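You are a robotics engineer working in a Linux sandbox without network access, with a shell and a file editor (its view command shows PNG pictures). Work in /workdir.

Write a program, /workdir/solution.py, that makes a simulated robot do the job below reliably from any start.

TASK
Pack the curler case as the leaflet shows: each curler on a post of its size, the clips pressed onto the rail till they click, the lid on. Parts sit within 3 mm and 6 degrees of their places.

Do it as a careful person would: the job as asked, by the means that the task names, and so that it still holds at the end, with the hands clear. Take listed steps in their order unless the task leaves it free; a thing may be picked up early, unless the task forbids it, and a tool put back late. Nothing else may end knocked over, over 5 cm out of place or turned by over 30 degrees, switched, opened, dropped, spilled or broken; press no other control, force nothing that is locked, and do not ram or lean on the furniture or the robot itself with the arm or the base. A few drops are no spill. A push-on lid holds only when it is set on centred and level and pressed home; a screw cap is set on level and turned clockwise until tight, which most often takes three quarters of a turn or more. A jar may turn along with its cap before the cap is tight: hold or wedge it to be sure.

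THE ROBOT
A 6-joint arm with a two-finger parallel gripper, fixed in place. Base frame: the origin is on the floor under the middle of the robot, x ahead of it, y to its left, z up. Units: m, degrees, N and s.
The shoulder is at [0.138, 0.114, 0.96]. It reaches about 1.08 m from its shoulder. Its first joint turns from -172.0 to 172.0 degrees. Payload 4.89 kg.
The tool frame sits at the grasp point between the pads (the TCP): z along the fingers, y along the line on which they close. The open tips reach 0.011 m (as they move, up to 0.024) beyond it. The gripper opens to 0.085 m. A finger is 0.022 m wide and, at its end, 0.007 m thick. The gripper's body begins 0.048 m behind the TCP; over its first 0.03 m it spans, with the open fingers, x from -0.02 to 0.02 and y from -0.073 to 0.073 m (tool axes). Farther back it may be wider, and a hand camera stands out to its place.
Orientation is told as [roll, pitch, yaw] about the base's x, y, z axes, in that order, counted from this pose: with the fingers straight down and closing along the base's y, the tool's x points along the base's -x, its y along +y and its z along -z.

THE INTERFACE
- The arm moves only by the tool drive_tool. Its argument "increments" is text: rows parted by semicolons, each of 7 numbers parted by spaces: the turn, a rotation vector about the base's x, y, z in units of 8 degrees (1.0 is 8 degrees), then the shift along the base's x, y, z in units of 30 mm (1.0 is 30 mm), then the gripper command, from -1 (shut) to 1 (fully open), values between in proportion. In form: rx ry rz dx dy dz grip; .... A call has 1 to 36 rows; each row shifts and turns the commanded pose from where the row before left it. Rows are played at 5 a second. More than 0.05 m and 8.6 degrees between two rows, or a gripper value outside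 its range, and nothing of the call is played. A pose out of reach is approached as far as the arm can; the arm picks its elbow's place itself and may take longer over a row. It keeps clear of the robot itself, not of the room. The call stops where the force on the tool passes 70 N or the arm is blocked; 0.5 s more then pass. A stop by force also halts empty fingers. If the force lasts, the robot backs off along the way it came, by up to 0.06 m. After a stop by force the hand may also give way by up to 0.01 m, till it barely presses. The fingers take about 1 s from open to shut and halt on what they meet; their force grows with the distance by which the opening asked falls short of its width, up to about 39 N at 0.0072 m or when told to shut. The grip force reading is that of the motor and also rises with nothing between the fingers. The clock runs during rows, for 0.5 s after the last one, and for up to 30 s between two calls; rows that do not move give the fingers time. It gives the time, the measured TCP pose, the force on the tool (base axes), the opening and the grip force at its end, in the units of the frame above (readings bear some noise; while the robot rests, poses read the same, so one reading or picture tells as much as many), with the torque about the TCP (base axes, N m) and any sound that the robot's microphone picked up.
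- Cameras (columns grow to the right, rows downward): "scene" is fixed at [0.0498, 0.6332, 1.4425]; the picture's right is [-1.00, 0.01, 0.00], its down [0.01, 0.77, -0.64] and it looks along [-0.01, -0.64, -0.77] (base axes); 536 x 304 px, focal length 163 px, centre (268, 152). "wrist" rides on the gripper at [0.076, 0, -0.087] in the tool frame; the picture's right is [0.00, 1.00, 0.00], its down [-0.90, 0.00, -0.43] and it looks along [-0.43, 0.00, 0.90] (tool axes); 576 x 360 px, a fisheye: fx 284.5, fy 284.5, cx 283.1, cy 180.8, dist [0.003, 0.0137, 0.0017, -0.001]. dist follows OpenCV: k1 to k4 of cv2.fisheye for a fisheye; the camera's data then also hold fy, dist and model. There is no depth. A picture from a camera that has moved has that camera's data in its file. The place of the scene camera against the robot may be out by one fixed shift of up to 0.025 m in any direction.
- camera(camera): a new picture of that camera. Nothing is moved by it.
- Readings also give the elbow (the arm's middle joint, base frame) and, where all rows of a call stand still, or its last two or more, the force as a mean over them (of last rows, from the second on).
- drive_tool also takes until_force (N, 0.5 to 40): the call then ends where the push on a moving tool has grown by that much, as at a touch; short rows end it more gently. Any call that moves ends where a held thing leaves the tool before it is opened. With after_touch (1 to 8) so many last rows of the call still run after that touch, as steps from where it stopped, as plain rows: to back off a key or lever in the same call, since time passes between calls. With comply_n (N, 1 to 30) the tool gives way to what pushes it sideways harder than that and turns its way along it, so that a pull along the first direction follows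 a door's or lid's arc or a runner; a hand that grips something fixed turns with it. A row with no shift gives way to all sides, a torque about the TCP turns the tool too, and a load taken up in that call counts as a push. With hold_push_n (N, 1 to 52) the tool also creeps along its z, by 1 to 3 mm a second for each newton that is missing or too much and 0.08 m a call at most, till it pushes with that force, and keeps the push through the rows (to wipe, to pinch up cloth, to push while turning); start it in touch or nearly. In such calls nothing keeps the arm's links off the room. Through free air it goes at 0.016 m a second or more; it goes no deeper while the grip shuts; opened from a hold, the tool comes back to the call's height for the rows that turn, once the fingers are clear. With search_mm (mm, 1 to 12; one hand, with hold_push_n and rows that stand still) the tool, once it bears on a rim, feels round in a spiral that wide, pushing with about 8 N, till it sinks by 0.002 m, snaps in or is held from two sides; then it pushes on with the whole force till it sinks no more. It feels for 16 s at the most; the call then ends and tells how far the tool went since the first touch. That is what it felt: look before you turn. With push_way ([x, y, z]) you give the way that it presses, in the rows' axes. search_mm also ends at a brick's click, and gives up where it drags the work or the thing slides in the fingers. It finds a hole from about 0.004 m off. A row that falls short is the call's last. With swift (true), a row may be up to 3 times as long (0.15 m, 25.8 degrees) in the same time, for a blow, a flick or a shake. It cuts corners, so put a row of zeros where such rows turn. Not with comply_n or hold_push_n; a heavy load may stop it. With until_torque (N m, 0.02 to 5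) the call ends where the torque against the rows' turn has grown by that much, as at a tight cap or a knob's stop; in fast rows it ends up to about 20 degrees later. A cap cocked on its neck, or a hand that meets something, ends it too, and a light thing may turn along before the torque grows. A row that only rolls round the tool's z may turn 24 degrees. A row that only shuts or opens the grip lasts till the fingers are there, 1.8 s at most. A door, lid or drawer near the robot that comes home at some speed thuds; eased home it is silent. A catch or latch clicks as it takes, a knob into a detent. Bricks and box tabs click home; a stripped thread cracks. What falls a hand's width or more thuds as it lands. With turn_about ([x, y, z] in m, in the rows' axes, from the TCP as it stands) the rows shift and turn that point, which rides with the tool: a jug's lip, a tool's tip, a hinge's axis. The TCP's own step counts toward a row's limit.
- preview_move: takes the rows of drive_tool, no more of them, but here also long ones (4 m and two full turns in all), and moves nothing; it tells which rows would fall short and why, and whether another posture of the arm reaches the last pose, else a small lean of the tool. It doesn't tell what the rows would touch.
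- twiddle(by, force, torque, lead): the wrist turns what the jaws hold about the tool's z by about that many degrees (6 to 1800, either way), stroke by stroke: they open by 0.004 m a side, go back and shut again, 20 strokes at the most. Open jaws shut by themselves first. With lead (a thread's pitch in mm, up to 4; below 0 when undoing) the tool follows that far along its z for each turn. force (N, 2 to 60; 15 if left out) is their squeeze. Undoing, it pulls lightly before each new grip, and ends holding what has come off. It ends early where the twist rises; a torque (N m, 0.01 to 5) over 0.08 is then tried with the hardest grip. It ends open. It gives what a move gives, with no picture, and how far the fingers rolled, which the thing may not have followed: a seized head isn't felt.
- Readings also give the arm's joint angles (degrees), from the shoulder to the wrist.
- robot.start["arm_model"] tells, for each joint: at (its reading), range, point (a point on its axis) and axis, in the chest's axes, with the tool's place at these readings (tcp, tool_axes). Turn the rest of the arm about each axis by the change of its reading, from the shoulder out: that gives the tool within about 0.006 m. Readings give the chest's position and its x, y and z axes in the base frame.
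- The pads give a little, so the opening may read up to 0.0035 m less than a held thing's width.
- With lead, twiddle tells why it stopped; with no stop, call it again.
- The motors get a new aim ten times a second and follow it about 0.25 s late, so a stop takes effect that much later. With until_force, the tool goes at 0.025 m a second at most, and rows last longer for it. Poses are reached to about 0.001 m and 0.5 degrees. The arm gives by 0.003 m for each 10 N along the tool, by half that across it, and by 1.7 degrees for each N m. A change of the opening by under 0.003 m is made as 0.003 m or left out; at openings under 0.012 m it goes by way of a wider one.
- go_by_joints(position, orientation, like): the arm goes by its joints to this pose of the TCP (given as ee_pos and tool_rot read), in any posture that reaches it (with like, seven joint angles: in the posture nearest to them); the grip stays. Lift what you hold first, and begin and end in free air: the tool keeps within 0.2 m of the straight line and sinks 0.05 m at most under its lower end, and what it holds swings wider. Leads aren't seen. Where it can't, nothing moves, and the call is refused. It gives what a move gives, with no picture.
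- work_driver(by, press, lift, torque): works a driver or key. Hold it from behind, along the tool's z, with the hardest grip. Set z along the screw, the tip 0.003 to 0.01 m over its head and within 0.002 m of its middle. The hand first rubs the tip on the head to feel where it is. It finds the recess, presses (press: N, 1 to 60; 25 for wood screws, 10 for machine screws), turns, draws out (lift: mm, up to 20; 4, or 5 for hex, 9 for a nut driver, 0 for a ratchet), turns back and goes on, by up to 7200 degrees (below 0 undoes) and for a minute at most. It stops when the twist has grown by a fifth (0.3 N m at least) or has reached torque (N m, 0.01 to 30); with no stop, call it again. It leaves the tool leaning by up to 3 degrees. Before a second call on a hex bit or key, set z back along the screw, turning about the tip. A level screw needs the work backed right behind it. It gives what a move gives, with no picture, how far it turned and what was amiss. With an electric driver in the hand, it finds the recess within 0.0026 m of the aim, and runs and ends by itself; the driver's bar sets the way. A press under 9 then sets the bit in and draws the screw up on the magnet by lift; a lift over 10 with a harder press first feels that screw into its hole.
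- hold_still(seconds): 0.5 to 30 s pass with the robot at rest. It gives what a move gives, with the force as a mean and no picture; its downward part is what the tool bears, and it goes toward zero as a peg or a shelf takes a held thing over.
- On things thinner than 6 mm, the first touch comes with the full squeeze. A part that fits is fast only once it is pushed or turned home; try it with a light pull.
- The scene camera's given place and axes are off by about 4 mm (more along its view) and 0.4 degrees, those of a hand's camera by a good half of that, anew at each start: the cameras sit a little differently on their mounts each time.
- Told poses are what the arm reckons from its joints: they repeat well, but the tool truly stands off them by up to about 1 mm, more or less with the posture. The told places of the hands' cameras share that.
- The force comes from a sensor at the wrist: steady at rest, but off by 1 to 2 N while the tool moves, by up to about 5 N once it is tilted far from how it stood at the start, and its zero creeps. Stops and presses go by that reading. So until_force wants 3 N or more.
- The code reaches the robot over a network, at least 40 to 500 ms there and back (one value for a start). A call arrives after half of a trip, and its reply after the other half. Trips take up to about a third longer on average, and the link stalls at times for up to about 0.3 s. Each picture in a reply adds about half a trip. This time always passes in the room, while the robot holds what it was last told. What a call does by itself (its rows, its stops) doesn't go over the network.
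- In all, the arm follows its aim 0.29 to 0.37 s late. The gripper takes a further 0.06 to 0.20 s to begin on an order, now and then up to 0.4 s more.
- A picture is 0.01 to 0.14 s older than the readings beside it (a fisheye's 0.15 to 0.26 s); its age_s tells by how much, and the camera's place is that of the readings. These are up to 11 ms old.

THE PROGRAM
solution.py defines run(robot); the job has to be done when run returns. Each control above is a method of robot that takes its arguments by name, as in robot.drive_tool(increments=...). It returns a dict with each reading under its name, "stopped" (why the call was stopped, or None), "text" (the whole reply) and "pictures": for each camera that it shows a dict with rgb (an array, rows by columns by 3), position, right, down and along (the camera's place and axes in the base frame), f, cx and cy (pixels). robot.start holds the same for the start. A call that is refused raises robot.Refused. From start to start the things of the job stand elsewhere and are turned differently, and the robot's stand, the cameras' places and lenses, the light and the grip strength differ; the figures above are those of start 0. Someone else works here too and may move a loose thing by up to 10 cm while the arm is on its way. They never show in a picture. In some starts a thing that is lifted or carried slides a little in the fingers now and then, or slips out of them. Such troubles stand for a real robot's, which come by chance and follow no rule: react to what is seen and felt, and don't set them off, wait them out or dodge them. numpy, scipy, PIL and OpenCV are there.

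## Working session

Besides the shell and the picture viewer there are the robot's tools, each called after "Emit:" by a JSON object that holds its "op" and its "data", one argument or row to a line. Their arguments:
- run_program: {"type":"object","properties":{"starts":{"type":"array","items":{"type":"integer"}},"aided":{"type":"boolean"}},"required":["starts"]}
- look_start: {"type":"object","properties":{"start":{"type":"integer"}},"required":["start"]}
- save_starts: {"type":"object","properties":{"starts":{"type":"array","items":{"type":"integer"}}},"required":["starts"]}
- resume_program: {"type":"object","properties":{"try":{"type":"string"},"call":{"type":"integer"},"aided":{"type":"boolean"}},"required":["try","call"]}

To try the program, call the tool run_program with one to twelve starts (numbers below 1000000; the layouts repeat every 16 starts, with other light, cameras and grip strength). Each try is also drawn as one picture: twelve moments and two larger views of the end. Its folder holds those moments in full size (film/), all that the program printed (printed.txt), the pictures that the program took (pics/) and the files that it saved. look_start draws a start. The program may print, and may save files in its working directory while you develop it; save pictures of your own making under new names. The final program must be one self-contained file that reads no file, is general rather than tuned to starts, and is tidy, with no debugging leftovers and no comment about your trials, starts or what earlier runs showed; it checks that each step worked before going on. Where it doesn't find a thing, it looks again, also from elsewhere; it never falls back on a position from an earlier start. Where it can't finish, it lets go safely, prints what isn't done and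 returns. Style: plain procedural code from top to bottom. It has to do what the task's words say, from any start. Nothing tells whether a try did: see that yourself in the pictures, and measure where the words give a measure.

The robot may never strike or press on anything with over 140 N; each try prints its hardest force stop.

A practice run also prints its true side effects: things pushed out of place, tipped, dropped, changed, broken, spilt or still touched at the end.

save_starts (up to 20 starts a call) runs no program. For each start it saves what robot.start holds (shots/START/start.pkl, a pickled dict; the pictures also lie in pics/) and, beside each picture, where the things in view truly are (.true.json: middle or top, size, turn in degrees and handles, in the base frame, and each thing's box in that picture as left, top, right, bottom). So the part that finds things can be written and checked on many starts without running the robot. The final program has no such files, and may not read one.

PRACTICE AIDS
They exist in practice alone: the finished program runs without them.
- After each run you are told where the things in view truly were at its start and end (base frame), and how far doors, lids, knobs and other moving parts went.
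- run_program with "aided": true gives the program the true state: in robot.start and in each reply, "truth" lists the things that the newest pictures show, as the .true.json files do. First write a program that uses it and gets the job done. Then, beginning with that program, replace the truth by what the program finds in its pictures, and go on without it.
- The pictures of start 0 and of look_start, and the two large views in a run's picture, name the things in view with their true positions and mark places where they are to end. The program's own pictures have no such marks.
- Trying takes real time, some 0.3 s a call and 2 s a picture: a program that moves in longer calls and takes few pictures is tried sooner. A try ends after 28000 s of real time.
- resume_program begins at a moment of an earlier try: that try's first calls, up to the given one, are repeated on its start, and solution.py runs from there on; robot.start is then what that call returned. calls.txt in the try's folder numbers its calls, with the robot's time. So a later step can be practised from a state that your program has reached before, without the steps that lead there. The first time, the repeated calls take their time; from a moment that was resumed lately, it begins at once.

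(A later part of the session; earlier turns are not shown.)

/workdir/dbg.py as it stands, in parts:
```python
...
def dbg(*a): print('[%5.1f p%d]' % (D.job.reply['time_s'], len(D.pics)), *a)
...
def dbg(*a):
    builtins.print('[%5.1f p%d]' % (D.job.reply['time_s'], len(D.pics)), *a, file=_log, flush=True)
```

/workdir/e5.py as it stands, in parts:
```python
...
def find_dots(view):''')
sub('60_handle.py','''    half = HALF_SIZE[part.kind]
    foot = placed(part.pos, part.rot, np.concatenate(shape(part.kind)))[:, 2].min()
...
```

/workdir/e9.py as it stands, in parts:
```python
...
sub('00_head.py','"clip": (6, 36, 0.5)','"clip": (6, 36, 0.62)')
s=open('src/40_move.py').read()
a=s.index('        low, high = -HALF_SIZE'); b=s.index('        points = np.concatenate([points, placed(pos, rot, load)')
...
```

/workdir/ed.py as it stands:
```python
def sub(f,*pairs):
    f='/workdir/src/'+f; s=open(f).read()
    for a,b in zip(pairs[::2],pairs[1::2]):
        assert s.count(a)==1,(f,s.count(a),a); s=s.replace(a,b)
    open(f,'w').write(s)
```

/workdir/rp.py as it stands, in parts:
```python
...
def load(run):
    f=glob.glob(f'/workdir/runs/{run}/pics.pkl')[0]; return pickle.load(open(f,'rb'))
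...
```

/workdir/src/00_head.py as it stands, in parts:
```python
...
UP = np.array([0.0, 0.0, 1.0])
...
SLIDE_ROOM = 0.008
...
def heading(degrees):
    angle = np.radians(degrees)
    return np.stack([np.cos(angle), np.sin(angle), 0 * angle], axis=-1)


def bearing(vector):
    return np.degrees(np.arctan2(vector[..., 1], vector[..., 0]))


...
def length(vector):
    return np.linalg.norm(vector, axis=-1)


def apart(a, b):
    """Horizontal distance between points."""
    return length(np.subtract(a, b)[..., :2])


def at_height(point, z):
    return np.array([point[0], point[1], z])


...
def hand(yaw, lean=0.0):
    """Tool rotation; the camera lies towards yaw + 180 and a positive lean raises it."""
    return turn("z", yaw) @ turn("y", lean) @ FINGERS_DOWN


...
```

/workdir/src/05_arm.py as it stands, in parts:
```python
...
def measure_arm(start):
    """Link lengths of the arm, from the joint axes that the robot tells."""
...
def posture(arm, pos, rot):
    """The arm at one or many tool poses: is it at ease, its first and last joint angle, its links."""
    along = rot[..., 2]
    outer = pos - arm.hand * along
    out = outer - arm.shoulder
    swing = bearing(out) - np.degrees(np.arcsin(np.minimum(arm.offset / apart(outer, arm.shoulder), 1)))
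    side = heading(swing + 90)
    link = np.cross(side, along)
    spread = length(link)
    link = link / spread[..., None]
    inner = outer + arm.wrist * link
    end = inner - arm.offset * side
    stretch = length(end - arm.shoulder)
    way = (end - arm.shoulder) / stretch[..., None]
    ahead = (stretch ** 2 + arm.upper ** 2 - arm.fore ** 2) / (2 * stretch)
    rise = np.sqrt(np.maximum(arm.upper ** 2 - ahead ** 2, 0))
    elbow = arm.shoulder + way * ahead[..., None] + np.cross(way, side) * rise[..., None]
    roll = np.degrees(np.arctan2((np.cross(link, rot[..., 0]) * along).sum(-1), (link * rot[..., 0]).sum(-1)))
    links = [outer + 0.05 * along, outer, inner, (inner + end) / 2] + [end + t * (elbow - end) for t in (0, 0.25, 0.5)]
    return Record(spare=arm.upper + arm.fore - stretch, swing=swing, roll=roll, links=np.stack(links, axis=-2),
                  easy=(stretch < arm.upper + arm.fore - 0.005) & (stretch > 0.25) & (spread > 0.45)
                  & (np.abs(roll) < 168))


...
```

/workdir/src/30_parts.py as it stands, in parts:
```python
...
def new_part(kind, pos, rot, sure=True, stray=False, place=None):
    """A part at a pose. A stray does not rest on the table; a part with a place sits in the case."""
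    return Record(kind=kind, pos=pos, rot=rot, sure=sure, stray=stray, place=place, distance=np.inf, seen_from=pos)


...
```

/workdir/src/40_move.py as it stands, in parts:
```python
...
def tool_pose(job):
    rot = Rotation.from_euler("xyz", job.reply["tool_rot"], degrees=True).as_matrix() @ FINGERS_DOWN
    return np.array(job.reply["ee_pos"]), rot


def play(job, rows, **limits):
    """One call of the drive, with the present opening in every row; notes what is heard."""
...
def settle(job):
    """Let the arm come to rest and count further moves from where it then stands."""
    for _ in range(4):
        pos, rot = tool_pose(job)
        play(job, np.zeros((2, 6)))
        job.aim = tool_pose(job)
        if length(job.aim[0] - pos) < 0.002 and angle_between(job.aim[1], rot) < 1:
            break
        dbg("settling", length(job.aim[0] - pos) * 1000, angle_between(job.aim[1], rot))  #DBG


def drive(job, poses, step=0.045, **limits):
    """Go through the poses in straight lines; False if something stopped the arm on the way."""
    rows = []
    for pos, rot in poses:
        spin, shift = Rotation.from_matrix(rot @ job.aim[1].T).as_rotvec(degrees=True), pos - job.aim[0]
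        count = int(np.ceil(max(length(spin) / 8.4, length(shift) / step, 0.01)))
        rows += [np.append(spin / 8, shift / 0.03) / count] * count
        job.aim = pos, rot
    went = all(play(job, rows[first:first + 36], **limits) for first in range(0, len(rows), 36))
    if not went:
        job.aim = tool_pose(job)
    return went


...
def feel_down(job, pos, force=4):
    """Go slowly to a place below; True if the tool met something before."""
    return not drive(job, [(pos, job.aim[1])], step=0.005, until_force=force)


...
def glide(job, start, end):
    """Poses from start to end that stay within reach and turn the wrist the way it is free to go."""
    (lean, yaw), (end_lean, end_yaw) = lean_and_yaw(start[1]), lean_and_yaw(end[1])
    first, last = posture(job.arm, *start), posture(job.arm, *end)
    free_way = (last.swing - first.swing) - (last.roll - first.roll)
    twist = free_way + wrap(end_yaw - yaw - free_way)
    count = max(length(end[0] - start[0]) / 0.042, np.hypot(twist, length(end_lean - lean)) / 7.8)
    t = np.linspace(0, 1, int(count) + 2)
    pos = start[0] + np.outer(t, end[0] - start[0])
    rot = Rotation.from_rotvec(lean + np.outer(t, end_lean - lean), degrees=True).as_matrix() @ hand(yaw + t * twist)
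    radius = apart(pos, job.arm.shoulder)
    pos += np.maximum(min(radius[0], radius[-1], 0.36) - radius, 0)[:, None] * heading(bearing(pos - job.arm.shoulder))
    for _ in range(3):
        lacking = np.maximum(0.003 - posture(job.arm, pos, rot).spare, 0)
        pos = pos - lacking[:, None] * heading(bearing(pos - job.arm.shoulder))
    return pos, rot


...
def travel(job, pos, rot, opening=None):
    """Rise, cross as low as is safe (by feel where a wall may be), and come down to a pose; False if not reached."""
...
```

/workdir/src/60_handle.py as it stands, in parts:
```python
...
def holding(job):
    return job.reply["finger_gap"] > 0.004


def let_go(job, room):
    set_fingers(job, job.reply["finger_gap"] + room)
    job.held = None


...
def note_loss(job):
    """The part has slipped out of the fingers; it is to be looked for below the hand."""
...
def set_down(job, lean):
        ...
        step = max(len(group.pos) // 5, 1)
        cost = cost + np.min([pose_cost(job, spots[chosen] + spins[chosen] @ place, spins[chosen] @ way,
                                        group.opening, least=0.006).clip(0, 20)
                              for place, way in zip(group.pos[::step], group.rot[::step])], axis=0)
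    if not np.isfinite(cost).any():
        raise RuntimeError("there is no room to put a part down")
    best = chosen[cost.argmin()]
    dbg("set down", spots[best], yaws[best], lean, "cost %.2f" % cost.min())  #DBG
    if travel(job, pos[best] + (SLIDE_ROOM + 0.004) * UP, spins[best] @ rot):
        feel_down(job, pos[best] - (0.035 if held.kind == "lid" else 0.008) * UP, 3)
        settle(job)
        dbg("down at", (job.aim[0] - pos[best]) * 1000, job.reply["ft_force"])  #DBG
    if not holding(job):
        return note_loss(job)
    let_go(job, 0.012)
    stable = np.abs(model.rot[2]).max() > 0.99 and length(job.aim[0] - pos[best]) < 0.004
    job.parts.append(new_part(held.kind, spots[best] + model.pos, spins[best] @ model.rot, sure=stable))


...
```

Emit:
{"op": "run_program", "data": {
  "starts": [115,117,123,112,113,114,116,118]
}}

```text
start 115: the program ran to its end; ended at 999 s after 588 calls; force stops 0; side effects: none; picture: runs/021_start115/film.png
truly, at the start (base frame, m): curler case middle [0.58, 0.4, 0.781], turned -90.0 degrees; large curler middle [0.415, 0.095, 0.77], turned 90.0 degrees; large curler middle [0.683, 0.616, 0.77], turned 118.0 degrees; large curler middle [0.482, 0.032, 0.77], turned -127.0 degrees; large curler middle [0.653, 0.101, 0.77], turned -128.0 degrees; medium curler middle [0.589, 0.206, 0.77], turned 68.0 degrees; medium curler middle [0.763, 0.105, 0.77], turned 31.0 degrees; medium curler middle [0.519, 0.103, 0.77], turned 149.0 degrees; medium curler middle [0.514, 0.221, 0.77], turned 163.0 degrees; small curler middle [0.764, 0.043, 0.77], turned -83.0 degrees; small curler middle [0.48, -0.06, 0.77], turned -98.0 degrees; small curler middle [0.579, 0.087, 0.77], turned -131.0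 degrees; small curler middle [0.67, 0.183, 0.77], turned -101.0 degrees; curler case lid middle [0.668, 0.793, 0.791], turned 9.0 degrees; curler clip middle [0.469, 0.712, 0.748], turned -67.0 degrees; curler clip middle [0.478, 0.922, 0.748], turned -82.0 degrees
truly, at the end (base frame, m): curler case middle [0.58, 0.4, 0.781], turned -90.0 degrees; large curler middle [0.646, 0.497, 0.812], turned 121.0 degrees; large curler middle [0.646, 0.304, 0.812], turned 118.0 degrees; large curler middle [0.645, 0.369, 0.812], turned -67.0 degrees; large curler middle [0.646, 0.432, 0.812], turned -129.0 degrees; medium curler middle [0.592, 0.432, 0.812], turned 83.0 degrees; medium curler middle [0.592, 0.305, 0.812], turned 62.0 degrees; medium curler middle [0.592, 0.497, 0.812], turned 179.0 degrees; medium curler middle [0.593, 0.369, 0.812], turned -135.0 degrees; small curler middle [0.546, 0.305, 0.812], turned -53.0 degrees; small curler middle [0.545, 0.496, 0.812], turned -39.0 degrees; small curler middle [0.546, 0.432, 0.812], turned -101.0 degrees; small curler middle [0.546, 0.369, 0.812], turned -86.0 degrees; curler case lid middle [0.58, 0.401, 0.825], turned 90.0 degrees; curler clip middle [0.502, 0.3, 0.801], turned 90.0 degrees; curler clip middle [0.502, 0.46, 0.801], turned 90.0 degrees
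The case is packed and its lid is on.

start 117: the program ran to its end; ended at 1088 s after 608 calls; force stops 0; side effects: none; picture: runs/021_start117/film.png
truly, at the start (base frame, m): curler case middle [0.591, 0.074, 0.781], turned 90.0 degrees; large curler middle [0.701, -0.232, 0.77], turned 82.0 degrees; large curler middle [0.708, -0.165, 0.77], turned 63.0 degrees; large curler middle [0.466, -0.176, 0.77], turned 138.0 degrees; large curler middle [0.623, -0.188, 0.77], turned 13.0 degrees; medium curler middle [0.386, -0.124, 0.77], turned 84.0 degrees; medium curler middle [0.502, -0.303, 0.77], turned 52.0 degrees; medium curler middle [0.812, -0.292, 0.77], turned -69.0 degrees; medium curler middle [0.496, -0.388, 0.77], turned 51.0 degrees; small curler middle [0.35, -0.229, 0.77], turned -155.0 degrees; small curler middle [0.538, -0.202, 0.77], turned -101.0 degrees; small curler middle [0.641, -0.375, 0.77], turned 75.0 degrees; small curler middle [0.578, -0.288, 0.77], turned -24.0 degrees; curler case lid middle [0.582, 0.439, 0.791], turned 7.0 degrees; curler clip middle [0.494, 0.283, 0.748], turned 96.0 degrees; curler clip middle [0.393, 0.237, 0.748], turned -25.0 degrees
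truly, at the end (base frame, m): curler case middle [0.589, 0.073, 0.781], turned 90.0 degrees; large curler middle [0.523, 0.041, 0.812], turned 112.0 degrees; large curler middle [0.523, -0.023, 0.812], turned 49.0 degrees; large curler middle [0.523, 0.169, 0.812], turned -177.0 degrees; large curler middle [0.522, 0.105, 0.812], turned 58.0 degrees; medium curler middle [0.577, 0.041, 0.812], turned 25.0 degrees; medium curler middle [0.576, 0.105, 0.812], turned 96.0 degrees; medium curler middle [0.577, -0.023, 0.812], turned -54.0 degrees; medium curler middle [0.576, 0.169, 0.812], turned 128.0 degrees; small curler middle [0.622, 0.169, 0.812], turned -93.0 degrees; small curler middle [0.622, 0.105, 0.812], turned -71.0 degrees; small curler middle [0.623, -0.023, 0.812], turned 134.0 degrees; small curler middle [0.623, 0.041, 0.812], turned 7.0 degrees; curler case lid middle [0.589, 0.073, 0.825], turned -90.0 degrees; curler clip middle [0.667, 0.094, 0.801], turned 90.0 degrees; curler clip middle [0.667, 0.014, 0.801], turned 90.0 degrees
The case is packed and its lid is on.

start 123: the program ran to its end; ended at 1004 s after 556 calls; force stops 0; side effects: none; picture: runs/021_start123/film.png
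truly, at the start (base frame, m): curler case middle [0.569, 0.475, 0.781], turned -92.0 degrees; large curler middle [0.594, 0.278, 0.77], turned -145.0 degrees; large curler middle [0.733, 0.361, 0.77], turned 134.0 degrees; large curler middle [0.66, 0.028, 0.77], turned 161.0 degrees; large curler middle [0.415, 0.26, 0.77], turned 164.0 degrees; medium curler middle [0.518, 0.252, 0.77], turned -132.0 degrees; medium curler middle [0.737, 0.165, 0.77], turned 137.0 degrees; medium curler middle [0.556, 0.177, 0.77], turned -90.0 degrees; medium curler middle [0.725, 0.266, 0.77], turned 81.0 degrees; small curler middle [0.48, 0.156, 0.77], turned 24.0 degrees; small curler middle [0.667, 0.215, 0.77], turned 137.0 degrees; small curler middle [0.736, 0.488, 0.77], turned 11.0 degrees; small curler middle [0.795, 0.092, 0.77], turned 99.0 degrees; curler case lid middle [0.64, 0.878, 0.791], turned -168.0 degrees; curler clip middle [0.429, 0.86, 0.748], turned -27.0 degrees; curler clip middle [0.511, 0.68, 0.748], turned -70.0 degrees
truly, at the end (base frame, m): curler case middle [0.569, 0.474, 0.781], turned -92.0 degrees; large curler middle [0.632, 0.376, 0.812], turned -161.0 degrees; large curler middle [0.634, 0.44, 0.812], turned 132.0 degrees; large curler middle [0.639, 0.568, 0.812], turned -156.0 degrees; large curler middle [0.636, 0.504, 0.812], turned 132.0 degrees; medium curler middle [0.583, 0.506, 0.812], turned -119.0 degrees; medium curler middle [0.585, 0.57, 0.812], turned 166.0 degrees; medium curler middle [0.581, 0.442, 0.812], turned -61.0 degrees; medium curler middle [0.578, 0.378, 0.812], turned 94.0 degrees; small curler middle [0.539, 0.571, 0.812], turned 67.0 degrees; small curler middle [0.536, 0.508, 0.812], turned 166.0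 degrees; small curler middle [0.532, 0.379, 0.812], turned 9.0 degrees; small curler middle [0.534, 0.443, 0.812], turned 126.0 degrees; curler case lid middle [0.569, 0.475, 0.825], turned -92.0 degrees; curler clip middle [0.489, 0.417, 0.801], turned 88.0 degrees; curler clip middle [0.488, 0.377, 0.801], turned 89.0 degrees
The case is packed and its lid is on.

start 112: the program ran to its end; ended at 1060 s after 634 calls; force stops 0; side effects: none; picture: runs/021_start112/film.png
truly, at the start (base frame, m): curler case middle [0.553, 0.257, 0.781], turned -46.0 degrees; large curler middle [0.674, -0.111, 0.77], turned 102.0 degrees; large curler middle [0.625, 0.416, 0.77], turned 153.0 degrees; large curler middle [0.921, 0.17, 0.77], turned 102.0 degrees; large curler middle [0.737, 0.343, 0.77], turned -113.0 degrees; medium curler middle [0.534, 0.027, 0.77], turned 127.0 degrees; medium curler middle [0.805, 0.133, 0.77], turned 136.0 degrees; medium curler middle [0.729, 0.171, 0.77], turned -163.0 degrees; medium curler middle [0.82, 0.224, 0.77], turned 35.0 degrees; small curler middle [0.895, -0.046, 0.77], turned 146.0 degrees; small curler middle [0.679, 0.1, 0.77], turned 63.0 degrees; small curler middle [0.784, 0.025, 0.77], turned 81.0 degrees; small curler middle [0.602, 0.006, 0.77], turned 71.0 degrees; curler case lid middle [0.345, 0.522, 0.791], turned 147.0 degrees; curler clip middle [0.31, 0.302, 0.748], turned -19.0 degrees; curler clip middle [0.207, 0.386, 0.748], turned -61.0 degrees
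truly, at the end (base frame, m): curler case middle [0.554, 0.256, 0.781], turned -46.0 degrees; large curler middle [0.534, 0.371, 0.812], turned 145.0 degrees; large curler middle [0.668, 0.234, 0.812], turned 137.0 degrees; large curler middle [0.623, 0.28, 0.812], turned 86.0 degrees; large curler middle [0.579, 0.326, 0.812], turned -113.0 degrees; medium curler middle [0.496, 0.334, 0.812], turned 157.0 degrees; medium curler middle [0.585, 0.242, 0.812], turned 151.0 degrees; medium curler middle [0.63, 0.196, 0.812], turned -133.0 degrees; medium curler middle [0.54, 0.288, 0.812], turned 50.0 degrees; small curler middle [0.596, 0.164, 0.812], turned -170.0 degrees; small curler middle [0.552, 0.21, 0.812], turned 78.0 degrees; small curler middle [0.462, 0.302, 0.812], turned 109.0 degrees; small curler middle [0.507, 0.256, 0.812], turned 100.0 degrees; curler case lid middle [0.554, 0.255, 0.825], turned 134.0 degrees; curler clip middle [0.54, 0.159, 0.801], turned 134.0 degrees; curler clip middle [0.568, 0.13, 0.801], turned 135.0 degrees
The case is packed and its lid is on.

start 113: the program ran to its end; ended at 936 s after 530 calls; force stops 0; side effects: none; picture: runs/021_start113/film.png
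truly, at the start (base frame, m): curler case middle [0.401, -0.602, 0.781], turned -135.0 degrees; large curler middle [0.008, -0.866, 0.77], turned 163.0 degrees; large curler middle [0.575, -0.724, 0.77], turned 57.0 degrees; large curler middle [0.188, -0.667, 0.77], turned 95.0 degrees; large curler middle [0.309, -0.775, 0.77], turned -136.0 degrees; medium curler middle [0.137, -0.723, 0.77], turned -146.0 degrees; medium curler middle [0.263, -0.917, 0.77], turned -45.0 degrees; medium curler middle [0.171, -0.842, 0.77], turned 161.0 degrees; medium curler middle [0.067, -0.79, 0.77], turned -119.0 degrees; small curler middle [0.431, -0.855, 0.77], turned -52.0 degrees; small curler middle [0.354, -0.87, 0.77], turned -175.0 degrees; small curler middle [0.254, -0.825, 0.77], turned -53.0 degrees; small curler middle [0.222, -0.545, 0.77], turned 144.0 degrees; curler case lid middle [0.696, -0.469, 0.791], turned -136.0 degrees; curler clip middle [0.489, -0.384, 0.748], turned -80.0 degrees; curler clip middle [0.588, -0.294, 0.748], turned -85.0 degrees
truly, at the end (base frame, m): curler case middle [0.4, -0.602, 0.781], turned -135.0 degrees; large curler middle [0.424, -0.671, 0.812], turned -166.0 degrees; large curler middle [0.379, -0.716, 0.812], turned 42.0 degrees; large curler middle [0.514, -0.58, 0.812], turned 126.0 degrees; large curler middle [0.469, -0.625, 0.812], turned -106.0 degrees; medium curler middle [0.431, -0.588, 0.812], turned -115.0 degrees; medium curler middle [0.341, -0.679, 0.812], turned -29.0 degrees; medium curler middle [0.386, -0.633, 0.812], turned 177.0 degrees; medium curler middle [0.475, -0.542, 0.812], turned -88.0 degrees; small curler middle [0.308, -0.647, 0.812], turned -52.0 degrees; small curler middle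 [0.398, -0.556, 0.812], turned -160.0 degrees; small curler middle [0.443, -0.51, 0.812], turned -33.0 degrees; small curler middle [0.353, -0.601, 0.812], turned 160.0 degrees; curler case lid middle [0.399, -0.602, 0.825], turned -135.0 degrees; curler clip middle [0.33, -0.562, 0.801], turned 46.0 degrees; curler clip middle [0.274, -0.619, 0.801], turned 46.0 degrees
The case is packed and its lid is on.

start 114: the program ran to its end; ended at 960 s after 587 calls; force stops 0; side effects: none; picture: runs/021_start114/film.png
truly, at the start (base frame, m): curler case middle [0.53, 0.45, 0.781], turned -90.0 degrees; large curler middle [0.491, 0.224, 0.77], turned -53.0 degrees; large curler middle [0.366, 0.253, 0.77], turned -23.0 degrees; large curler middle [0.512, 0.005, 0.77], turned 4.0 degrees; large curler middle [0.361, 0.34, 0.77], turned -124.0 degrees; medium curler middle [0.356, 0.133, 0.77], turned 89.0 degrees; medium curler middle [0.686, 0.378, 0.77], turned 22.0 degrees; medium curler middle [0.583, 0.088, 0.77], turned 175.0 degrees; medium curler middle [0.588, 0.155, 0.77], turned 128.0 degrees; small curler middle [0.735, 0.088, 0.77], turned 148.0 degrees; small curler middle [0.407, 0.089, 0.77], turned -98.0 degrees; small curler middle [0.65, 0.262, 0.77], turned -147.0 degrees; small curler middle [0.521, 0.1, 0.77], turned -3.0 degrees; curler case lid middle [0.566, 0.759, 0.791], turned -92.0 degrees; curler clip middle [0.405, 0.89, 0.748], turned 123.0 degrees; curler clip middle [0.374, 0.953, 0.748], turned -29.0 degrees
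truly, at the end (base frame, m): curler case middle [0.53, 0.451, 0.781], turned -90.0 degrees; large curler middle [0.596, 0.547, 0.812], turned -22.0 degrees; large curler middle [0.596, 0.419, 0.812], turned -22.0 degrees; large curler middle [0.597, 0.483, 0.812], turned 81.0 degrees; large curler middle [0.597, 0.355, 0.812], turned -154.0 degrees; medium curler middle [0.543, 0.354, 0.812], turned 164.0 degrees; medium curler middle [0.543, 0.419, 0.812], turned 38.0 degrees; medium curler middle [0.542, 0.483, 0.812], turned -137.0 degrees; medium curler middle [0.542, 0.547, 0.812], turned -173.0 degrees; small curler middle [0.497, 0.355, 0.812], turned 178.0 degrees; small curler middle [0.496, 0.419, 0.812], turned -23.0 degrees; small curler middle [0.496, 0.483, 0.812], turned -117.0 degrees; small curler middle [0.496, 0.546, 0.812], turned 43.0 degrees; curler case lid middle [0.53, 0.45, 0.825], turned -90.0 degrees; curler clip middle [0.452, 0.47, 0.801], turned 91.0 degrees; curler clip middle [0.452, 0.51, 0.801], turned -90.0 degrees
The case is packed and its lid is on.

start 116: the program ran to its end; ended at 993 s after 568 calls; force stops 0; side effects: none; picture: runs/021_start116/film.png
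truly, at the start (base frame, m): curler case middle [0.532, 0.423, 0.781], turned -91.0 degrees; large curler middle [0.483, 0.083, 0.77], turned 176.0 degrees; large curler middle [0.732, 0.343, 0.77], turned 83.0 degrees; large curler middle [0.678, 0.001, 0.77], turned 112.0 degrees; large curler middle [0.724, 0.528, 0.77], turned -5.0 degrees; medium curler middle [0.419, 0.006, 0.77], turned -113.0 degrees; medium curler middle [0.717, 0.219, 0.77], turned -81.0 degrees; medium curler middle [0.485, 0.224, 0.77], turned -113.0 degrees; medium curler middle [0.59, -0.082, 0.77], turned -70.0 degrees; small curler middle [0.742, 0.143, 0.77], turned 102.0 degrees; small curler middle [0.381, 0.229, 0.77], turned 124.0 degrees; small curler middle [0.52, 0.15, 0.77], turned 55.0 degrees; small curler middle [0.63, 0.2, 0.77], turned -65.0 degrees; curler case lid middle [0.551, 0.759, 0.791], turned 92.0 degrees; curler clip middle [0.391, 0.955, 0.748], turned 30.0 degrees; curler clip middle [0.403, 0.665, 0.748], turned 28.0 degrees
truly, at the end (base frame, m): curler case middle [0.532, 0.423, 0.781], turned -91.0 degrees; large curler middle [0.6, 0.518, 0.812], turned -154.0 degrees; large curler middle [0.597, 0.39, 0.812], turned 112.0 degrees; large curler middle [0.598, 0.454, 0.812], turned 171.0 degrees; large curler middle [0.596, 0.326, 0.812], turned -20.0 degrees; medium curler middle [0.543, 0.391, 0.812], turned -38.0 degrees; medium curler middle [0.545, 0.519, 0.812], turned -52.0 degrees; medium curler middle [0.545, 0.455, 0.812], turned -99.0 degrees; medium curler middle [0.543, 0.327, 0.812], turned -25.0 degrees; small curler middle [0.496, 0.327, 0.812], turned 132.0 degrees; small curler middle [0.497, 0.391, 0.812], turned 139.0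 degrees; small curler middle [0.499, 0.52, 0.812], turned 85.0 degrees; small curler middle [0.498, 0.456, 0.812], turned -35.0 degrees; curler case lid middle [0.532, 0.424, 0.825], turned 89.0 degrees; curler clip middle [0.454, 0.404, 0.801], turned 89.0 degrees; curler clip middle [0.453, 0.364, 0.801], turned 89.0 degrees
The case is packed and its lid is on.

start 118: the program ran to its end; ended at 1230 s after 698 calls; force stops 0; side effects: none; picture: runs/021_start118/film.png
truly, at the start (base frame, m): curler case middle [0.63, 0.45, 0.781], turned -90.0 degrees; large curler middle [0.886, 0.239, 0.77], turned 76.0 degrees; large curler middle [0.823, 0.477, 0.77], turned 172.0 degrees; large curler middle [0.65, 0.264, 0.77], turned -122.0 degrees; large curler middle [0.608, 0.181, 0.77], turned -163.0 degrees; medium curler middle [0.83, 0.392, 0.77], turned 65.0 degrees; medium curler middle [0.657, 0.027, 0.77], turned -125.0 degrees; medium curler middle [0.538, 0.124, 0.77], turned -179.0 degrees; medium curler middle [0.531, 0.239, 0.77], turned 119.0 degrees; small curler middle [0.896, 0.167, 0.77], turned -18.0 degrees; small curler middle [0.455, 0.335, 0.77], turned 43.0 degrees; small curler middle [0.452, 0.105, 0.77], turned 48.0 degrees; small curler middle [0.834, 0.318, 0.77], turned -73.0 degrees; curler case lid middle [0.736, 0.782, 0.791], turned -93.0 degrees; curler clip middle [0.466, 0.607, 0.748], turned 65.0 degrees; curler clip middle [0.485, 0.743, 0.748], turned 125.0 degrees
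truly, at the end (base frame, m): curler case middle [0.63, 0.451, 0.781], turned -90.0 degrees; large curler middle [0.696, 0.419, 0.812], turned 105.0 degrees; large curler middle [0.696, 0.356, 0.812], turned 173.0 degrees; large curler middle [0.697, 0.483, 0.812], turned -92.0 degrees; large curler middle [0.697, 0.547, 0.812], turned -133.0 degrees; medium curler middle [0.642, 0.355, 0.812], turned 65.0 degrees; medium curler middle [0.643, 0.419, 0.812], turned 91.0 degrees; medium curler middle [0.643, 0.547, 0.812], turned -148.0 degrees; medium curler middle [0.642, 0.483, 0.812], turned 134.0 degrees; small curler middle [0.597, 0.355, 0.812], turned -3.0 degrees; small curler middle [0.597, 0.483, 0.812], turned 43.0 degrees; small curler middle [0.597, 0.547, 0.812], turned 92.0 degrees; small curler middle [0.597, 0.419, 0.812], turned -57.0 degrees; curler case lid middle [0.63, 0.452, 0.825], turned -90.0 degrees; curler clip middle [0.552, 0.431, 0.801], turned 90.0 degrees; curler clip middle [0.552, 0.391, 0.801], turned 90.0 degrees
The case is packed and its lid is on.
```

```bash
cd /workdir; python3 odd.py 021 16; for d in runs/021*; do echo $d $(grep -c "heard: snap" $d/log.txt); done
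```

```text
== 021_start112 The case is packed and its lid is on. [1059.9 p90] END calls 544 cpu 45
   [456.1 p50] ARRIVE True [-342.603 330.133 -0.993] 121.6 [0.613 0.029 0.779] [32.0, 43.1, 0.0, 158.3, 238.4, 75.9, 38.0]
   [567.0 p59] ARRIVE True [-258.882 275.348 45.864] 127.0 [0.61 0.003 0.784] [30.8, 45.4, 0.0, 158.5, 255.4, 100.4, -127.1]
   [572.2 p59] ARRIVE True [-285.975 318.101 -82.522] 69.7 [ 0.637 -0.04 0.942] [30.7, 34.8, 0.0, 159.9, 246.2, 100.4, -127.1]
   [575.3 p59] ARRIVE True [-285.875 318.101 -81.322] 69.7 [ 0.637 -0.04 0.942] [30.7, 34.4, 0.0, 159.9, 245.9, 100.4, -127.1]
   [579.7 p59] ARRIVE True [ -0.501 -0.237 -35.482] 0.5 [0.627 0.182 1.032] [4.7, 15.2, 0.0, 94.3, 109.1, 89.9, -129.9]
== 021_start113 The case is packed and its lid is on. [935.9 p76] END calls 454 cpu 34
   [397.5 p41] NOTE not taken
   [714.1 p62] down clip True [-0.231 0.78 10.004] [0.7, -1.1, -1.4] 0.0155
== 021_start114 The case is packed and its lid is on. [959.8 p81] END calls 506 cpu 41
   [190.3 p24] down medium True [0.436 0.12 4.499] [-0.3, -0.4, 1.1] 0.0331
   [283.4 p33] down medium True [ 0.048 -0.382 36.593] [-0.5, 0.1, -0.3] 0.0331
   [362.4 p41] NOTE not taken
   [413.3 p46] down small True [ 0.344 0.061 36.7 ] [-0.2, 0.0, -1.0] 0.0264
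   [564.5 p56] grasped 0.0 26.2 [ 0.217 -0.23 0.304]
   [566.0 p56] NOTE not taken
== 021_start115 The case is packed and its lid is on. [998.4 p81] END calls 507 cpu 38
   [152.5 p21] NOTE not taken
== 021_start116 The case is packed and its lid is on. [992.2 p80] END calls 488 cpu 33
   [843.2 p71] take clip move lean -40 skew 0 w 0.037 cost 8.90 False [390.932 954.459 748.856] [ 0.494 -0.869 0. ]
   [843.2 p71] NOTE not taken
== 021_start117 The case is packed and its lid is on. [1087.7 p83] END calls 525 cpu 40
   [224.8 p26] NOTE not taken
   [263.3 p30] NOTE not taken
   [837.5 p68] case None
== 021_start118 The case is packed and its lid is on. [1229.2 p98] END calls 600 cpu 45
   [206.3 p24] STOP stopped in row 9: the held thing left the tool; the commanded pose is now the measured one [0.6483, 0.3518, 0.9144] [0.4, -0.4, 0.2]
   [206.3 p24] HEARD ['heard: thud']
   [207.5 p24] ARRIVE False [ 5.885 -194.183 -3.3 ] 17.0 [0.642 0.546 0.918] [19.6, 30.9, 0.0, 84.6, 115.6, 90.1, 21.6]
   [207.5 p24] LOST medium 0.0 [0.648 0.352 0.914] True
   [346.8 p38] NOTE not taken
   [551.2 p55] NOTE not taken
   [572.4 p57] down small True [-0.044 -0.303 36.614] [-0.1, 0.4, -0.7] 0.0263
   [870.4 p73] STOP stopped in row 26: the held thing left the tool; the commanded pose is now the measured one [0.5026, 0.6593, 0.7943] [-2.2, 0.3, 0.0]
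   [871.7 p73] ARRIVE False [-1.762 -0.39 14.399] 16.7 [0.504 0.66 0.78 ] [59.3, 60.3, 0.0, 81.2, 179.2, 137.1, -120.6]
   [871.7 p73] LOST clip 0.0 [0.502 0.659 0.794] False
   [1080.3 p87] STOP stopped in row 10: the held thing left the tool; the commanded pose is now the measured one [0.483, 0.7201, 0.7983] [-2.4, 0.3, 0.2]
   [1081.5 p87] ARRIVE False [ 9.7 -0.372 15.493] 48.0 [0.473 0.72 0.783] [48.0, 51.0, 0.0, 84.0, 166.6, 81.9, 55.3]
   [1081.5 p87] LOST clip 0.0 [0.483 0.72 0.798] False
   [1191.6 p95] ARRIVE False [-0.289 0.148 4.956] 0.6 [0.59 0.728 0.858] [36.1, 55.6, 0.0, 72.8, 166.1, 54.0, 142.0]
   [1205.5 p96] down lid True [ 0.389 0.056 32.758] [-3.0, -0.4, -3.1] 0.018
   [1207.2 p96] down lid True [ 0.489 -0.644 21.858] [-2.7, -2.2, -2.6] 0.018
== 021_start123 The case is packed and its lid is on. [1003.9 p82] END calls 474 cpu 29
   [916.2 p75] take lid draw lean -40 skew 12 w 0.018 cost 9.42 False [641.201 876.946 829.12 ] [0. 0. 1.]
   [916.2 p75] NOTE not taken
runs/021_start112 6
runs/021_start113 6
runs/021_start114 6
runs/021_start115 6
runs/021_start116 6
runs/021_start117 6
runs/021_start118 6
runs/021_start123 6
```

```bash
cd /workdir; awk -F'[][ ]+' '$2>435 && $2<625' runs/021_start112/log.txt | cut -c1-330; grep -n "" runs/021_start112/calls.txt | awk '$2>440 && $2<470' | cut -c1-200
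```

```text
[441.0 p50] take clip tip lean -30 skew 0 w 0.026 cost 1.96 True [127.06  509.313 748.322] [-0.637 -0.771  0.   ] 
[447.5 p50] grasped 0.0261 34.8 [ 0.419 -0.862 -0.266]
[447.5 p50] set down [0.623 0.047 0.   ] 240 60 cost 4.72
[456.1 p50] ARRIVE True [-342.603  330.133   -0.993] 121.6 [0.613 0.029 0.779] [32.0, 43.1, 0.0, 158.3, 238.4, 75.9, 38.0] time_s: 456.1 | ee_pos: [0.2699, 0.3593, 0.7776] | tool_rot: [34.1, -20.7, -7.7] | ft_force: [0.3, -1.0, 1.0] | mean force: [0.2, -0.91, 0.91] | torque: [0.07, 
[457.5 p50] search clip [array([0.623, 0.047, 0.758])] None 11
[463.3 p51] search clip [] None 11
[467.3 p52] search clip [] None 10
[471.5 p53] search clip [array([0.275, 0.379, 0.748])] None 9
[484.0 p55] take clip tip lean -30 skew 0 w 0.026 cost 2.91 True [169.349 624.856 748.322] [-0.884 -0.467  0.   ] 
[490.8 p55] grasped 0.0261 34.3 [-0.195 -0.031  0.034]
[490.8 p55] set down [0.623 0.047 0.   ] 240 60 cost 4.94
[506.7 p55] down at [-0.281  0.245  0.279] [0.7, -0.9, 1.0]
[513.8 p56] take clip pack lean 0 skew 0 w 0.017 cost 1.01 True [621.804  47.55  758.322] [0. 0. 1.] 
[520.7 p56] grasped 0.0157 34.6 [ 0.096 -0.45  -0.822]
[526.7 p57] edges 87 76 0.08309732215301904
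[530.7 p57] down clip True [0.519 0.587 1.5  ] [-0.5, 0.0, 0.0] 0.0157
[533.0 p57] press [0.4278, 0.2747, 0.826] [-2.2, -0.6, 9.2] 0.0157 False
[534.1 p57] HEARD ['heard: snap']
[534.1 p57] press [0.4272, 0.2749, 0.8251] [-6.0, 0.8, 17.9] 0.0157 True
[542.0 p58] case (array([552.935, 255.804, 739.822]), np.float64(-45.81145089321982))
[553.1 p59] take clip tip lean 60 skew 0 w 0.026 cost 4.06 True [274.595 378.181 748.322] [-0.965 -0.264  0.   ] 
[559.7 p59] grasped 0.0261 35.3 [-0.168 -0.236 -0.225]
[559.7 p59] set down [0.623 0.011 0.   ] 30 -30 cost 3.46
[567.0 p59] ARRIVE True [-258.882  275.348   45.864] 127.0 [0.61  0.003 0.784] [30.8, 45.4, 0.0, 158.5, 255.4, 100.4, -127.1] time_s: 567.0 | ee_pos: [0.3508, 0.2785, 0.8302] | tool_rot: [-42.3, 34.2, 139.3] | ft_force: [0.3, -0.6, 1.2] | mean force: [0.4, -0.3, 1.04] | torque: [0.0, 0
[568.4 p59] search clip [array([0.623, 0.011, 0.758])] None 11
[572.2 p59] ARRIVE True [-285.975  318.101  -82.522] 69.7 [ 0.637 -0.04   0.942] [30.7, 34.8, 0.0, 159.9, 246.2, 100.4, -127.1] time_s: 572.2 | ee_pos: [0.3506, 0.278, 0.8597] | tool_rot: [-42.3, 34.2, 139.3] | ft_force: [-0.4, -0.8, 0.7] | mean force: [-0.46, -0.45, 0.79] | torque: [0.0
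[572.2 p59] search clip [array([0.623, 0.011, 0.758])] None 11
[575.3 p59] ARRIVE True [-285.875  318.101  -81.322] 69.7 [ 0.637 -0.04   0.942] [30.7, 34.4, 0.0, 159.9, 245.9, 100.4, -127.1] time_s: 575.3 | ee_pos: [0.3507, 0.278, 0.8609] | tool_rot: [-42.3, 34.2, 139.3] | ft_force: [-0.6, -0.8, 0.3] | mean force: [-0.41, -1.03, 0.24] | torque: [0.0
[575.3 p59] search clip [] None 11
[579.7 p59] ARRIVE True [ -0.501  -0.237 -35.482] 0.5 [0.627 0.182 1.032] [4.7, 15.2, 0.0, 94.3, 109.1, 89.9, -129.9] time_s: 579.7 | ee_pos: [0.6261, 0.1819, 0.9966] | tool_rot: [0.2, -0.3, 134.7] | ft_force: [-0.9, -0.2, -0.6] | mean force: [-0.75, -0.13, -0.61] | torque: [0.
[579.7 p59] search clip [] None 10
[583.2 p60] search clip [array([0.363, 0.27 , 0.748])] None 9
[597.7 p62] take clip move lean 0 skew 0 w 0.026 cost 5.62 True [206.045 386.063 748.322] [-0.884 -0.468  0.   ] 
[604.3 p62] grasped 0.0261 35.1 [-0.545  0.037  0.524]
[604.3 p62] set down [0.273 0.361 0.   ] 0 0 cost 2.37
[612.2 p62] down at [-0.371  0.096 -0.198] [-0.3, 0.1, -0.4]
[617.3 p63] take clip tip lean -30 skew 0 w 0.026 cost 1.76 True [273.49  361.166 748.322] [-1.     0.002  0.   ] 
[624.3 p63] grasped 0.0261 34.5 [ 0.187 -0.282  0.234]
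[624.3 p63] set down [0.273 0.361 0.   ] 180 60 cost 3.09
270:270 441.0 s drive_tool
271:271 441.2 s camera
272:272 442.8 s drive_tool
273:273 445.9 s drive_tool
274:274 447.5 s drive_tool
275:275 449.1 s drive_tool
276:276 451.5 s drive_tool
277:277 455.0 s drive_tool
278:278 456.1 s drive_tool
279:279 457.5 s drive_tool
280:280 459.2 s drive_tool
281:281 462.2 s drive_tool
282:282 463.3 s drive_tool
283:283 463.4 s camera
284:284 466.2 s drive_tool
285:285 467.3 s drive_tool
286:286 467.4 s camera
```

View /workdir/runs/021_start112/film.png

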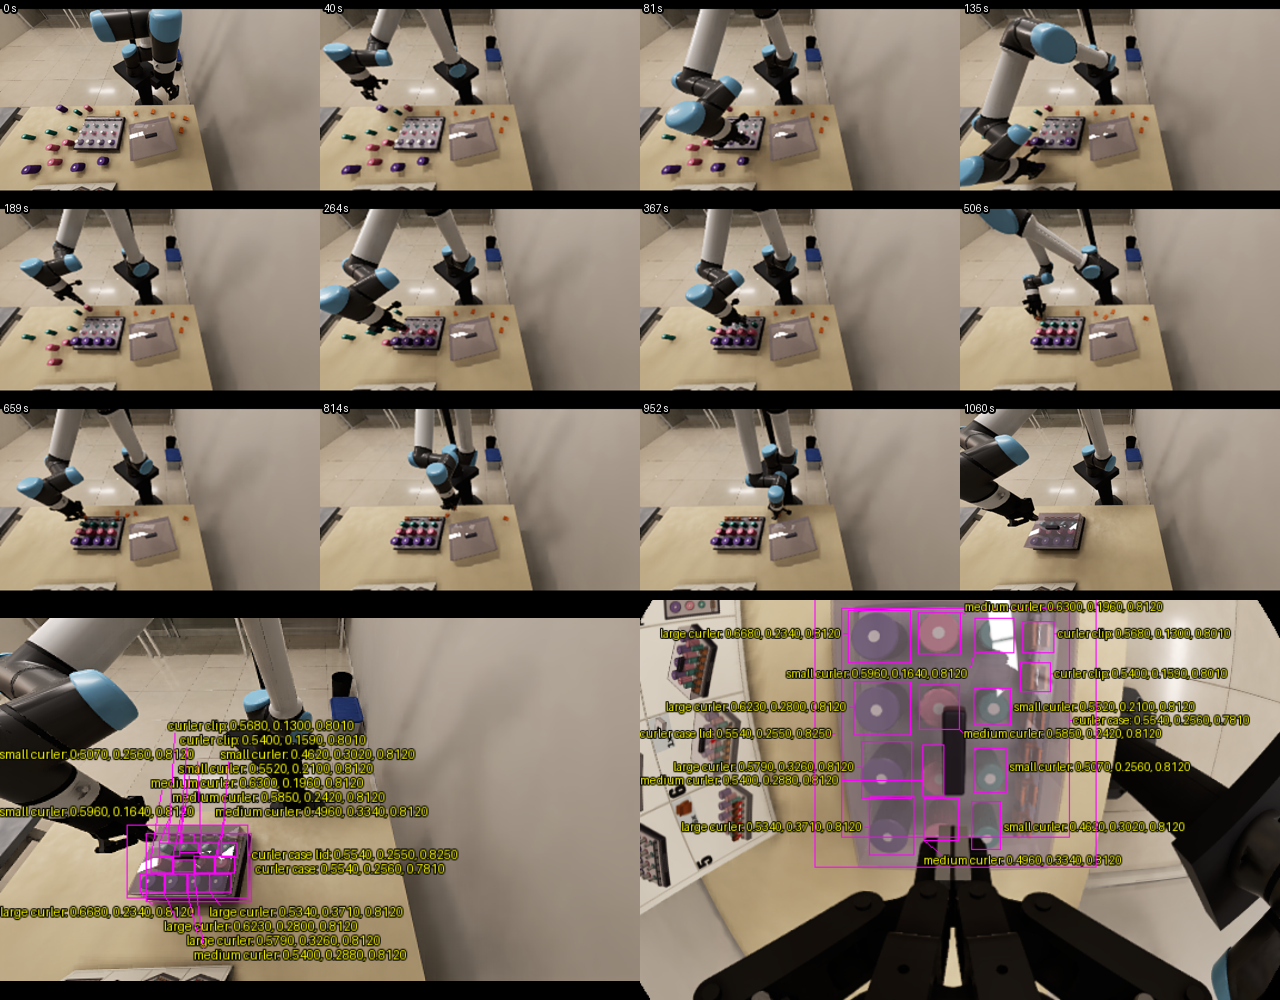

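```bash
cd /workdir; cat > solution.py <<'E'
def run(robot):
    print(robot.start["text"]); print(robot.start["stopped"]); print([k for k in robot.start])
    r = robot.preview_move(increments="0 0 0 -2 -2 0 -1; 0 0 0 0 0 3 -1; 0 0 0 4 4 0 -1")
    print(r)
E
```

```text
(no output)
```

Emit:
{"op": "resume_program", "data": {
  "try": "021_start112",
  "call": 277
}}

```text
start 112: the program ran to its end; ended at 455 s after 1 calls; force stops 0; side effects: hc clip is still touched; picture: runs/022_start112/film.png
truly, at the start (base frame, m): curler case middle [0.553, 0.257, 0.781], turned -46.0 degrees; large curler middle [0.674, -0.111, 0.77], turned 102.0 degrees; large curler middle [0.625, 0.416, 0.77], turned 153.0 degrees; large curler middle [0.921, 0.17, 0.77], turned 102.0 degrees; large curler middle [0.737, 0.343, 0.77], turned -113.0 degrees; medium curler middle [0.534, 0.027, 0.77], turned 127.0 degrees; medium curler middle [0.805, 0.133, 0.77], turned 136.0 degrees; medium curler middle [0.729, 0.171, 0.77], turned -163.0 degrees; medium curler middle [0.82, 0.224, 0.77], turned 35.0 degrees; small curler middle [0.895, -0.046, 0.77], turned 146.0 degrees; small curler middle [0.679, 0.1, 0.77], turned 63.0 degrees; small curler middle [0.784, 0.025, 0.77], turned 81.0 degrees; small curler middle [0.602, 0.006, 0.77], turned 71.0 degrees; curler case lid middle [0.345, 0.522, 0.791], turned 147.0 degrees; curler clip middle [0.31, 0.302, 0.748], turned -19.0 degrees; curler clip middle [0.207, 0.386, 0.748], turned -61.0 degrees
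truly, at the end (base frame, m): curler case middle [0.553, 0.257, 0.781], turned -46.0 degrees; large curler middle [0.535, 0.372, 0.812], turned 145.0 degrees; large curler middle [0.667, 0.234, 0.812], turned 137.0 degrees; large curler middle [0.623, 0.28, 0.812], turned 86.0 degrees; large curler middle [0.579, 0.326, 0.812], turned -113.0 degrees; medium curler middle [0.496, 0.335, 0.812], turned 157.0 degrees; medium curler middle [0.584, 0.243, 0.812], turned 150.0 degrees; medium curler middle [0.629, 0.196, 0.812], turned -133.0 degrees; medium curler middle [0.539, 0.289, 0.812], turned 49.0 degrees; small curler middle [0.595, 0.165, 0.812], turned -170.0 degrees; small curler middle [0.551, 0.21, 0.812], turned 78.0 degrees; small curler middle [0.462, 0.303, 0.812], turned 109.0 degrees; small curler middle [0.507, 0.257, 0.812], turned 100.0 degrees; curler case lid middle [0.345, 0.522, 0.791], turned 147.0 degrees; curler clip middle [0.31, 0.302, 0.748], turned -19.0 degrees; curler clip middle [0.207, 0.386, 0.748], turned -61.0 degrees
time_s: 455.0
ee_pos: [0.2698, 0.3592, 0.7778]
tool_rot: [34.1, -20.7, -7.7]
ft_force: [0.3, -0.9, 1.0]
torque: [0.07, 0.09, 0.08]
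finger_gap: 0.0261
finger_force: 34.7
joint angles: [32.0, 43.2, 0.0, 158.3, 238.4, 75.9, 38.0]
elbow: [0.303, 0.16, 1.2702]
joints allow a turn about the tool's z of: [130.0, -210.0]
chest position: [-0.0, -0.0001, 0.9599]
chest axes: [[1.0, 0.0, 0.0], [0.0, 1.0, 0.0], [0.0, 0.0, 1.0]]
None
['stopped', 'text', 'time_s', 'ee_pos', 'tool_rot', 'ft_force', 'torque', 'finger_gap', 'finger_force', 'joint angles', 'elbow', "joints allow a turn about the tool's z of", 'chest position', 'chest axes', 'pictures', 'arm_model']
{'stopped': None, 'text': "would fall short: row 1, 2, 3 (row 1: the arm would meet the robot's body; short by 0.078 m and 0.0 degrees; another posture of the arm reaches the last pose)", 'would fall short': "row 1, 2, 3 (row 1: the arm would meet the robot's body; short by 0.078 m and 0.0 degrees; another posture of the arm reaches the last pose)", 'pictures': {}}
```

```bash
cd /workdir; grep -h settling runs/021*/log.txt | cut -c1-80 | head -20; grep -hc settling runs/021*/log.txt; grep -B1 "NOTE not taken" runs/021*/log.txt | grep take | grep -v "NOTE" | cut -c6-170; python3 - <<'E'
import pickle
exec(open('/workdir/src/00_head.py').read()+open('/workdir/src/05_arm.py').read())
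print(vars(measure_arm(pickle.load(open('shots/0/start.pkl','rb')))))
E
```

```text
0
0
0
0
0
0
0
0
021_start113/log.txt-[397.5 p41] take small tip lean -30 skew 0 w 0.027 cost 1.65 True [ 221.476 -545.017  770.324] [0. 0. 1.] 
021_start114/log.txt-[362.4 p41] take small tip lean -30 skew 0 w 0.027 cost 1.68 True [406.552  89.227 770.524] [0. 0. 1.] 
021_start115/log.txt-[152.5 p21] take large tip lean -30 skew 0 w 0.041 cost 2.60 True [481.805  30.211 770.353] [0. 0. 1.] 
021_start116/log.txt-[843.2 p71] take clip move lean -40 skew 0 w 0.037 cost 8.90 False [390.932 954.459 748.856] [ 0.494 -0.869  0.   ] 
021_start117/log.txt-[224.8 p26] take medium tip lean -30 skew 0 w 0.034 cost 1.94 True [ 501.922 -303.984  770.543] [0. 0. 1.] 
021_start117/log.txt-[263.3 p30] take medium tip lean 45 skew 0 w 0.034 cost 2.16 True [ 386.623 -123.746  770.543] [0. 0. 1.] 
021_start118/log.txt-[346.8 p38] take medium pack lean 0 skew 0 w 0.034 cost 1.23 True [630.375 205.333 770.622] [ 0.  0. -1.] 
021_start118/log.txt-[551.2 p55] take small tip lean -30 skew 0 w 0.027 cost 2.15 True [895.809 167.639 770.622] [0. 0. 1.] 
021_start123/log.txt-[916.2 p75] take lid draw lean -40 skew 12 w 0.018 cost 9.42 False [641.201 876.946 829.12 ] [0. 0. 1.] 
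{'shoulder': array([ 6.01e-02, -1.00e-04,  9.60e-01]), 'upper': np.float64(0.42500414105599765), 'fore': np.float64(0.39198358961030444), 'wrist': np.float64(0.1000127949325034), 'hand': np.float64(0.24201291999999996), 'offset': np.float64(0.13405443)}
```

```bash
cd /workdir; python3 - <<'E'
from ed import sub
sub('05_arm.py','''    return Record(spare=arm.upper + arm.fore - stretch, swing=swing, roll=roll, links=np.stack(links, axis=-2),
                  easy=(stretch < arm.upper + arm.fore - 0.005) & (stretch > 0.25) & (spread > 0.45)
                  & (np.abs(roll) < 168))''','''    spare = arm.upper + arm.fore - stretch
    return Record(stretch=stretch, spare=spare, swing=swing, roll=roll, links=np.stack(links, axis=-2),
                  easy=(spare > 0.005) & (stretch > 0.26) & (spread > 0.45) & (np.abs(roll) < 168))''')
sub('40_move.py','''    """Go through the poses in straight lines; False if something stopped the arm on the way."""
    rows = []
''','''    """Go through the poses in straight lines; False if the arm was stopped or fell short on the way."""
    rows, goal = [], job.aim[0]
''','''    went = all(play(job, rows[first:first + 36], **limits) for first in range(0, len(rows), 36))
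    if not went:
        job.aim = tool_pose(job)
    return went
''','''    for first in range(0, len(rows), 36):
        goal = goal + 0.03 * np.sum(rows[first:first + 36], axis=0)[3:]
        went = play(job, rows[first:first + 36], **limits)
        if not went or length(job.reply["ee_pos"] - goal) > 0.015 + 0.001 * length(job.reply["ft_force"]):
            if went: dbg("NOTE fell short", job.reply["ee_pos"] - goal, job.reply["joint angles"])  #DBG
            job.aim = tool_pose(job)
            return False
    return True
''','''    """Poses from start to end that stay within reach and turn the wrist the way it is free to go."""''',
'''    """Poses from start to end that neither stretch nor fold the arm too far, and turn the wrist its free way."""''',
'''    for _ in range(3):
        lacking = np.maximum(0.003 - posture(job.arm, pos, rot).spare, 0)
        pos = pos - lacking[:, None] * heading(bearing(pos - job.arm.shoulder))
''','''    for _ in range(4):
        arm = posture(job.arm, pos, rot)
        pos += (np.maximum(0.24 - arm.stretch, 0) - np.maximum(0.003 - arm.spare, 0))[:, None] * heading(arm.swing)
''')
sub('60_handle.py','''    if travel(job, pos[best] + (SLIDE_ROOM + 0.004) * UP, spins[best] @ rot):
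        feel_down(job, pos[best] - (0.035 if held.kind == "lid" else 0.008) * UP, 3)
        settle(job)
        dbg("down at", (job.aim[0] - pos[best]) * 1000, job.reply["ft_force"])  #DBG
    if not holding(job):
        return note_loss(job)
    let_go(job, 0.012)
    stable = np.abs(model.rot[2]).max() > 0.99 and length(job.aim[0] - pos[best]) < 0.004
    job.parts.append(new_part(held.kind, spots[best] + model.pos, spins[best] @ model.rot, sure=stable))
''','''    goal, spin = pos[best], spins[best]
    for _ in range(3):
        travel(job, goal + (SLIDE_ROOM + 0.004) * UP, spin @ rot)
        if not holding(job):
            return note_loss(job)
        if apart(job.aim[0], goal) < 0.01:
            break
    feel_down(job, at_height(job.aim[0], goal[2] - (0.035 if held.kind == "lid" else 0.008)), 3)
    settle(job)
    dbg("down at", (job.aim[0] - goal) * 1000, job.reply["ft_force"])  #DBG
    stable = holding(job) and np.abs(model.rot[2]).max() > 0.99 and length(job.aim[0] - goal) < 0.004
    middle = at_height(job.aim[0] + job.aim[1] @ held.pos, model.pos[2])
    job.parts.append(new_part(held.kind, middle, spin @ model.rot, sure=stable))
    let_go(job, 0.012)
''')
E
./build.sh; cat > t30.py <<'E'
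import pickle
exec(open('/workdir/solution.py').read().split('import pickle, time')[0])
arm=measure_arm(pickle.load(open('shots/0/start.pkl','rb')))
job=Record(arm=arm)
rng=np.random.default_rng(0); worst=[]
for i in range(3000):
    ends=[]
    while len(ends)<2:
        b=rng.uniform(-20,80); p=at_height(arm.shoulder+rng.uniform(0.33,0.8)*heading(b),rng.uniform(0.78,1.0)); r=hand(rng.uniform(0,360),rng.choice([0,-30,-45,45,60,-60]))
        if posture(arm,p,r).easy: ends.append((p,r))
    pos,rot=glide(job,*ends); a=posture(arm,pos,rot)
    link=np.cross(heading(a.swing+90),rot[...,2])
    worst.append((a.stretch.min(),length(np.diff(pos,axis=0)).max(),length(link).min(),np.abs(a.roll).max(),np.abs(np.diff(a.roll)).max(),np.abs(np.diff(a.swing)).max(),length(pos[-1]-ends[1][0]),apart(pos,arm.shoulder).min()))
w=np.array(worst); np.set_printoptions(precision=3,suppress=True)
for q in (0,0.1,1,50,99,99.9,100): print(q,np.percentile(w,q,axis=0))
E
python3 t30.py
```

```text
1609 solution.py
0 [0.24  0.001 0.5   2.119 0.103 0.013 0.    0.33 ]
0.1 [0.24  0.002 0.5   3.982 0.288 0.039 0.    0.331]
1 [ 0.24   0.003  0.5   13.402  0.868  0.091  0.     0.334]
50 [  0.407   0.023   0.774 125.977   6.943   2.518   0.      0.485]
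99 [  0.68    0.046   1.    167.299  14.459   9.582   0.      0.729]
99.9 [  0.737   0.072   1.    167.952  17.398  12.775   0.      0.762]
100 [  0.777   0.096   1.    168.566  20.273  18.337   0.      0.774]
```

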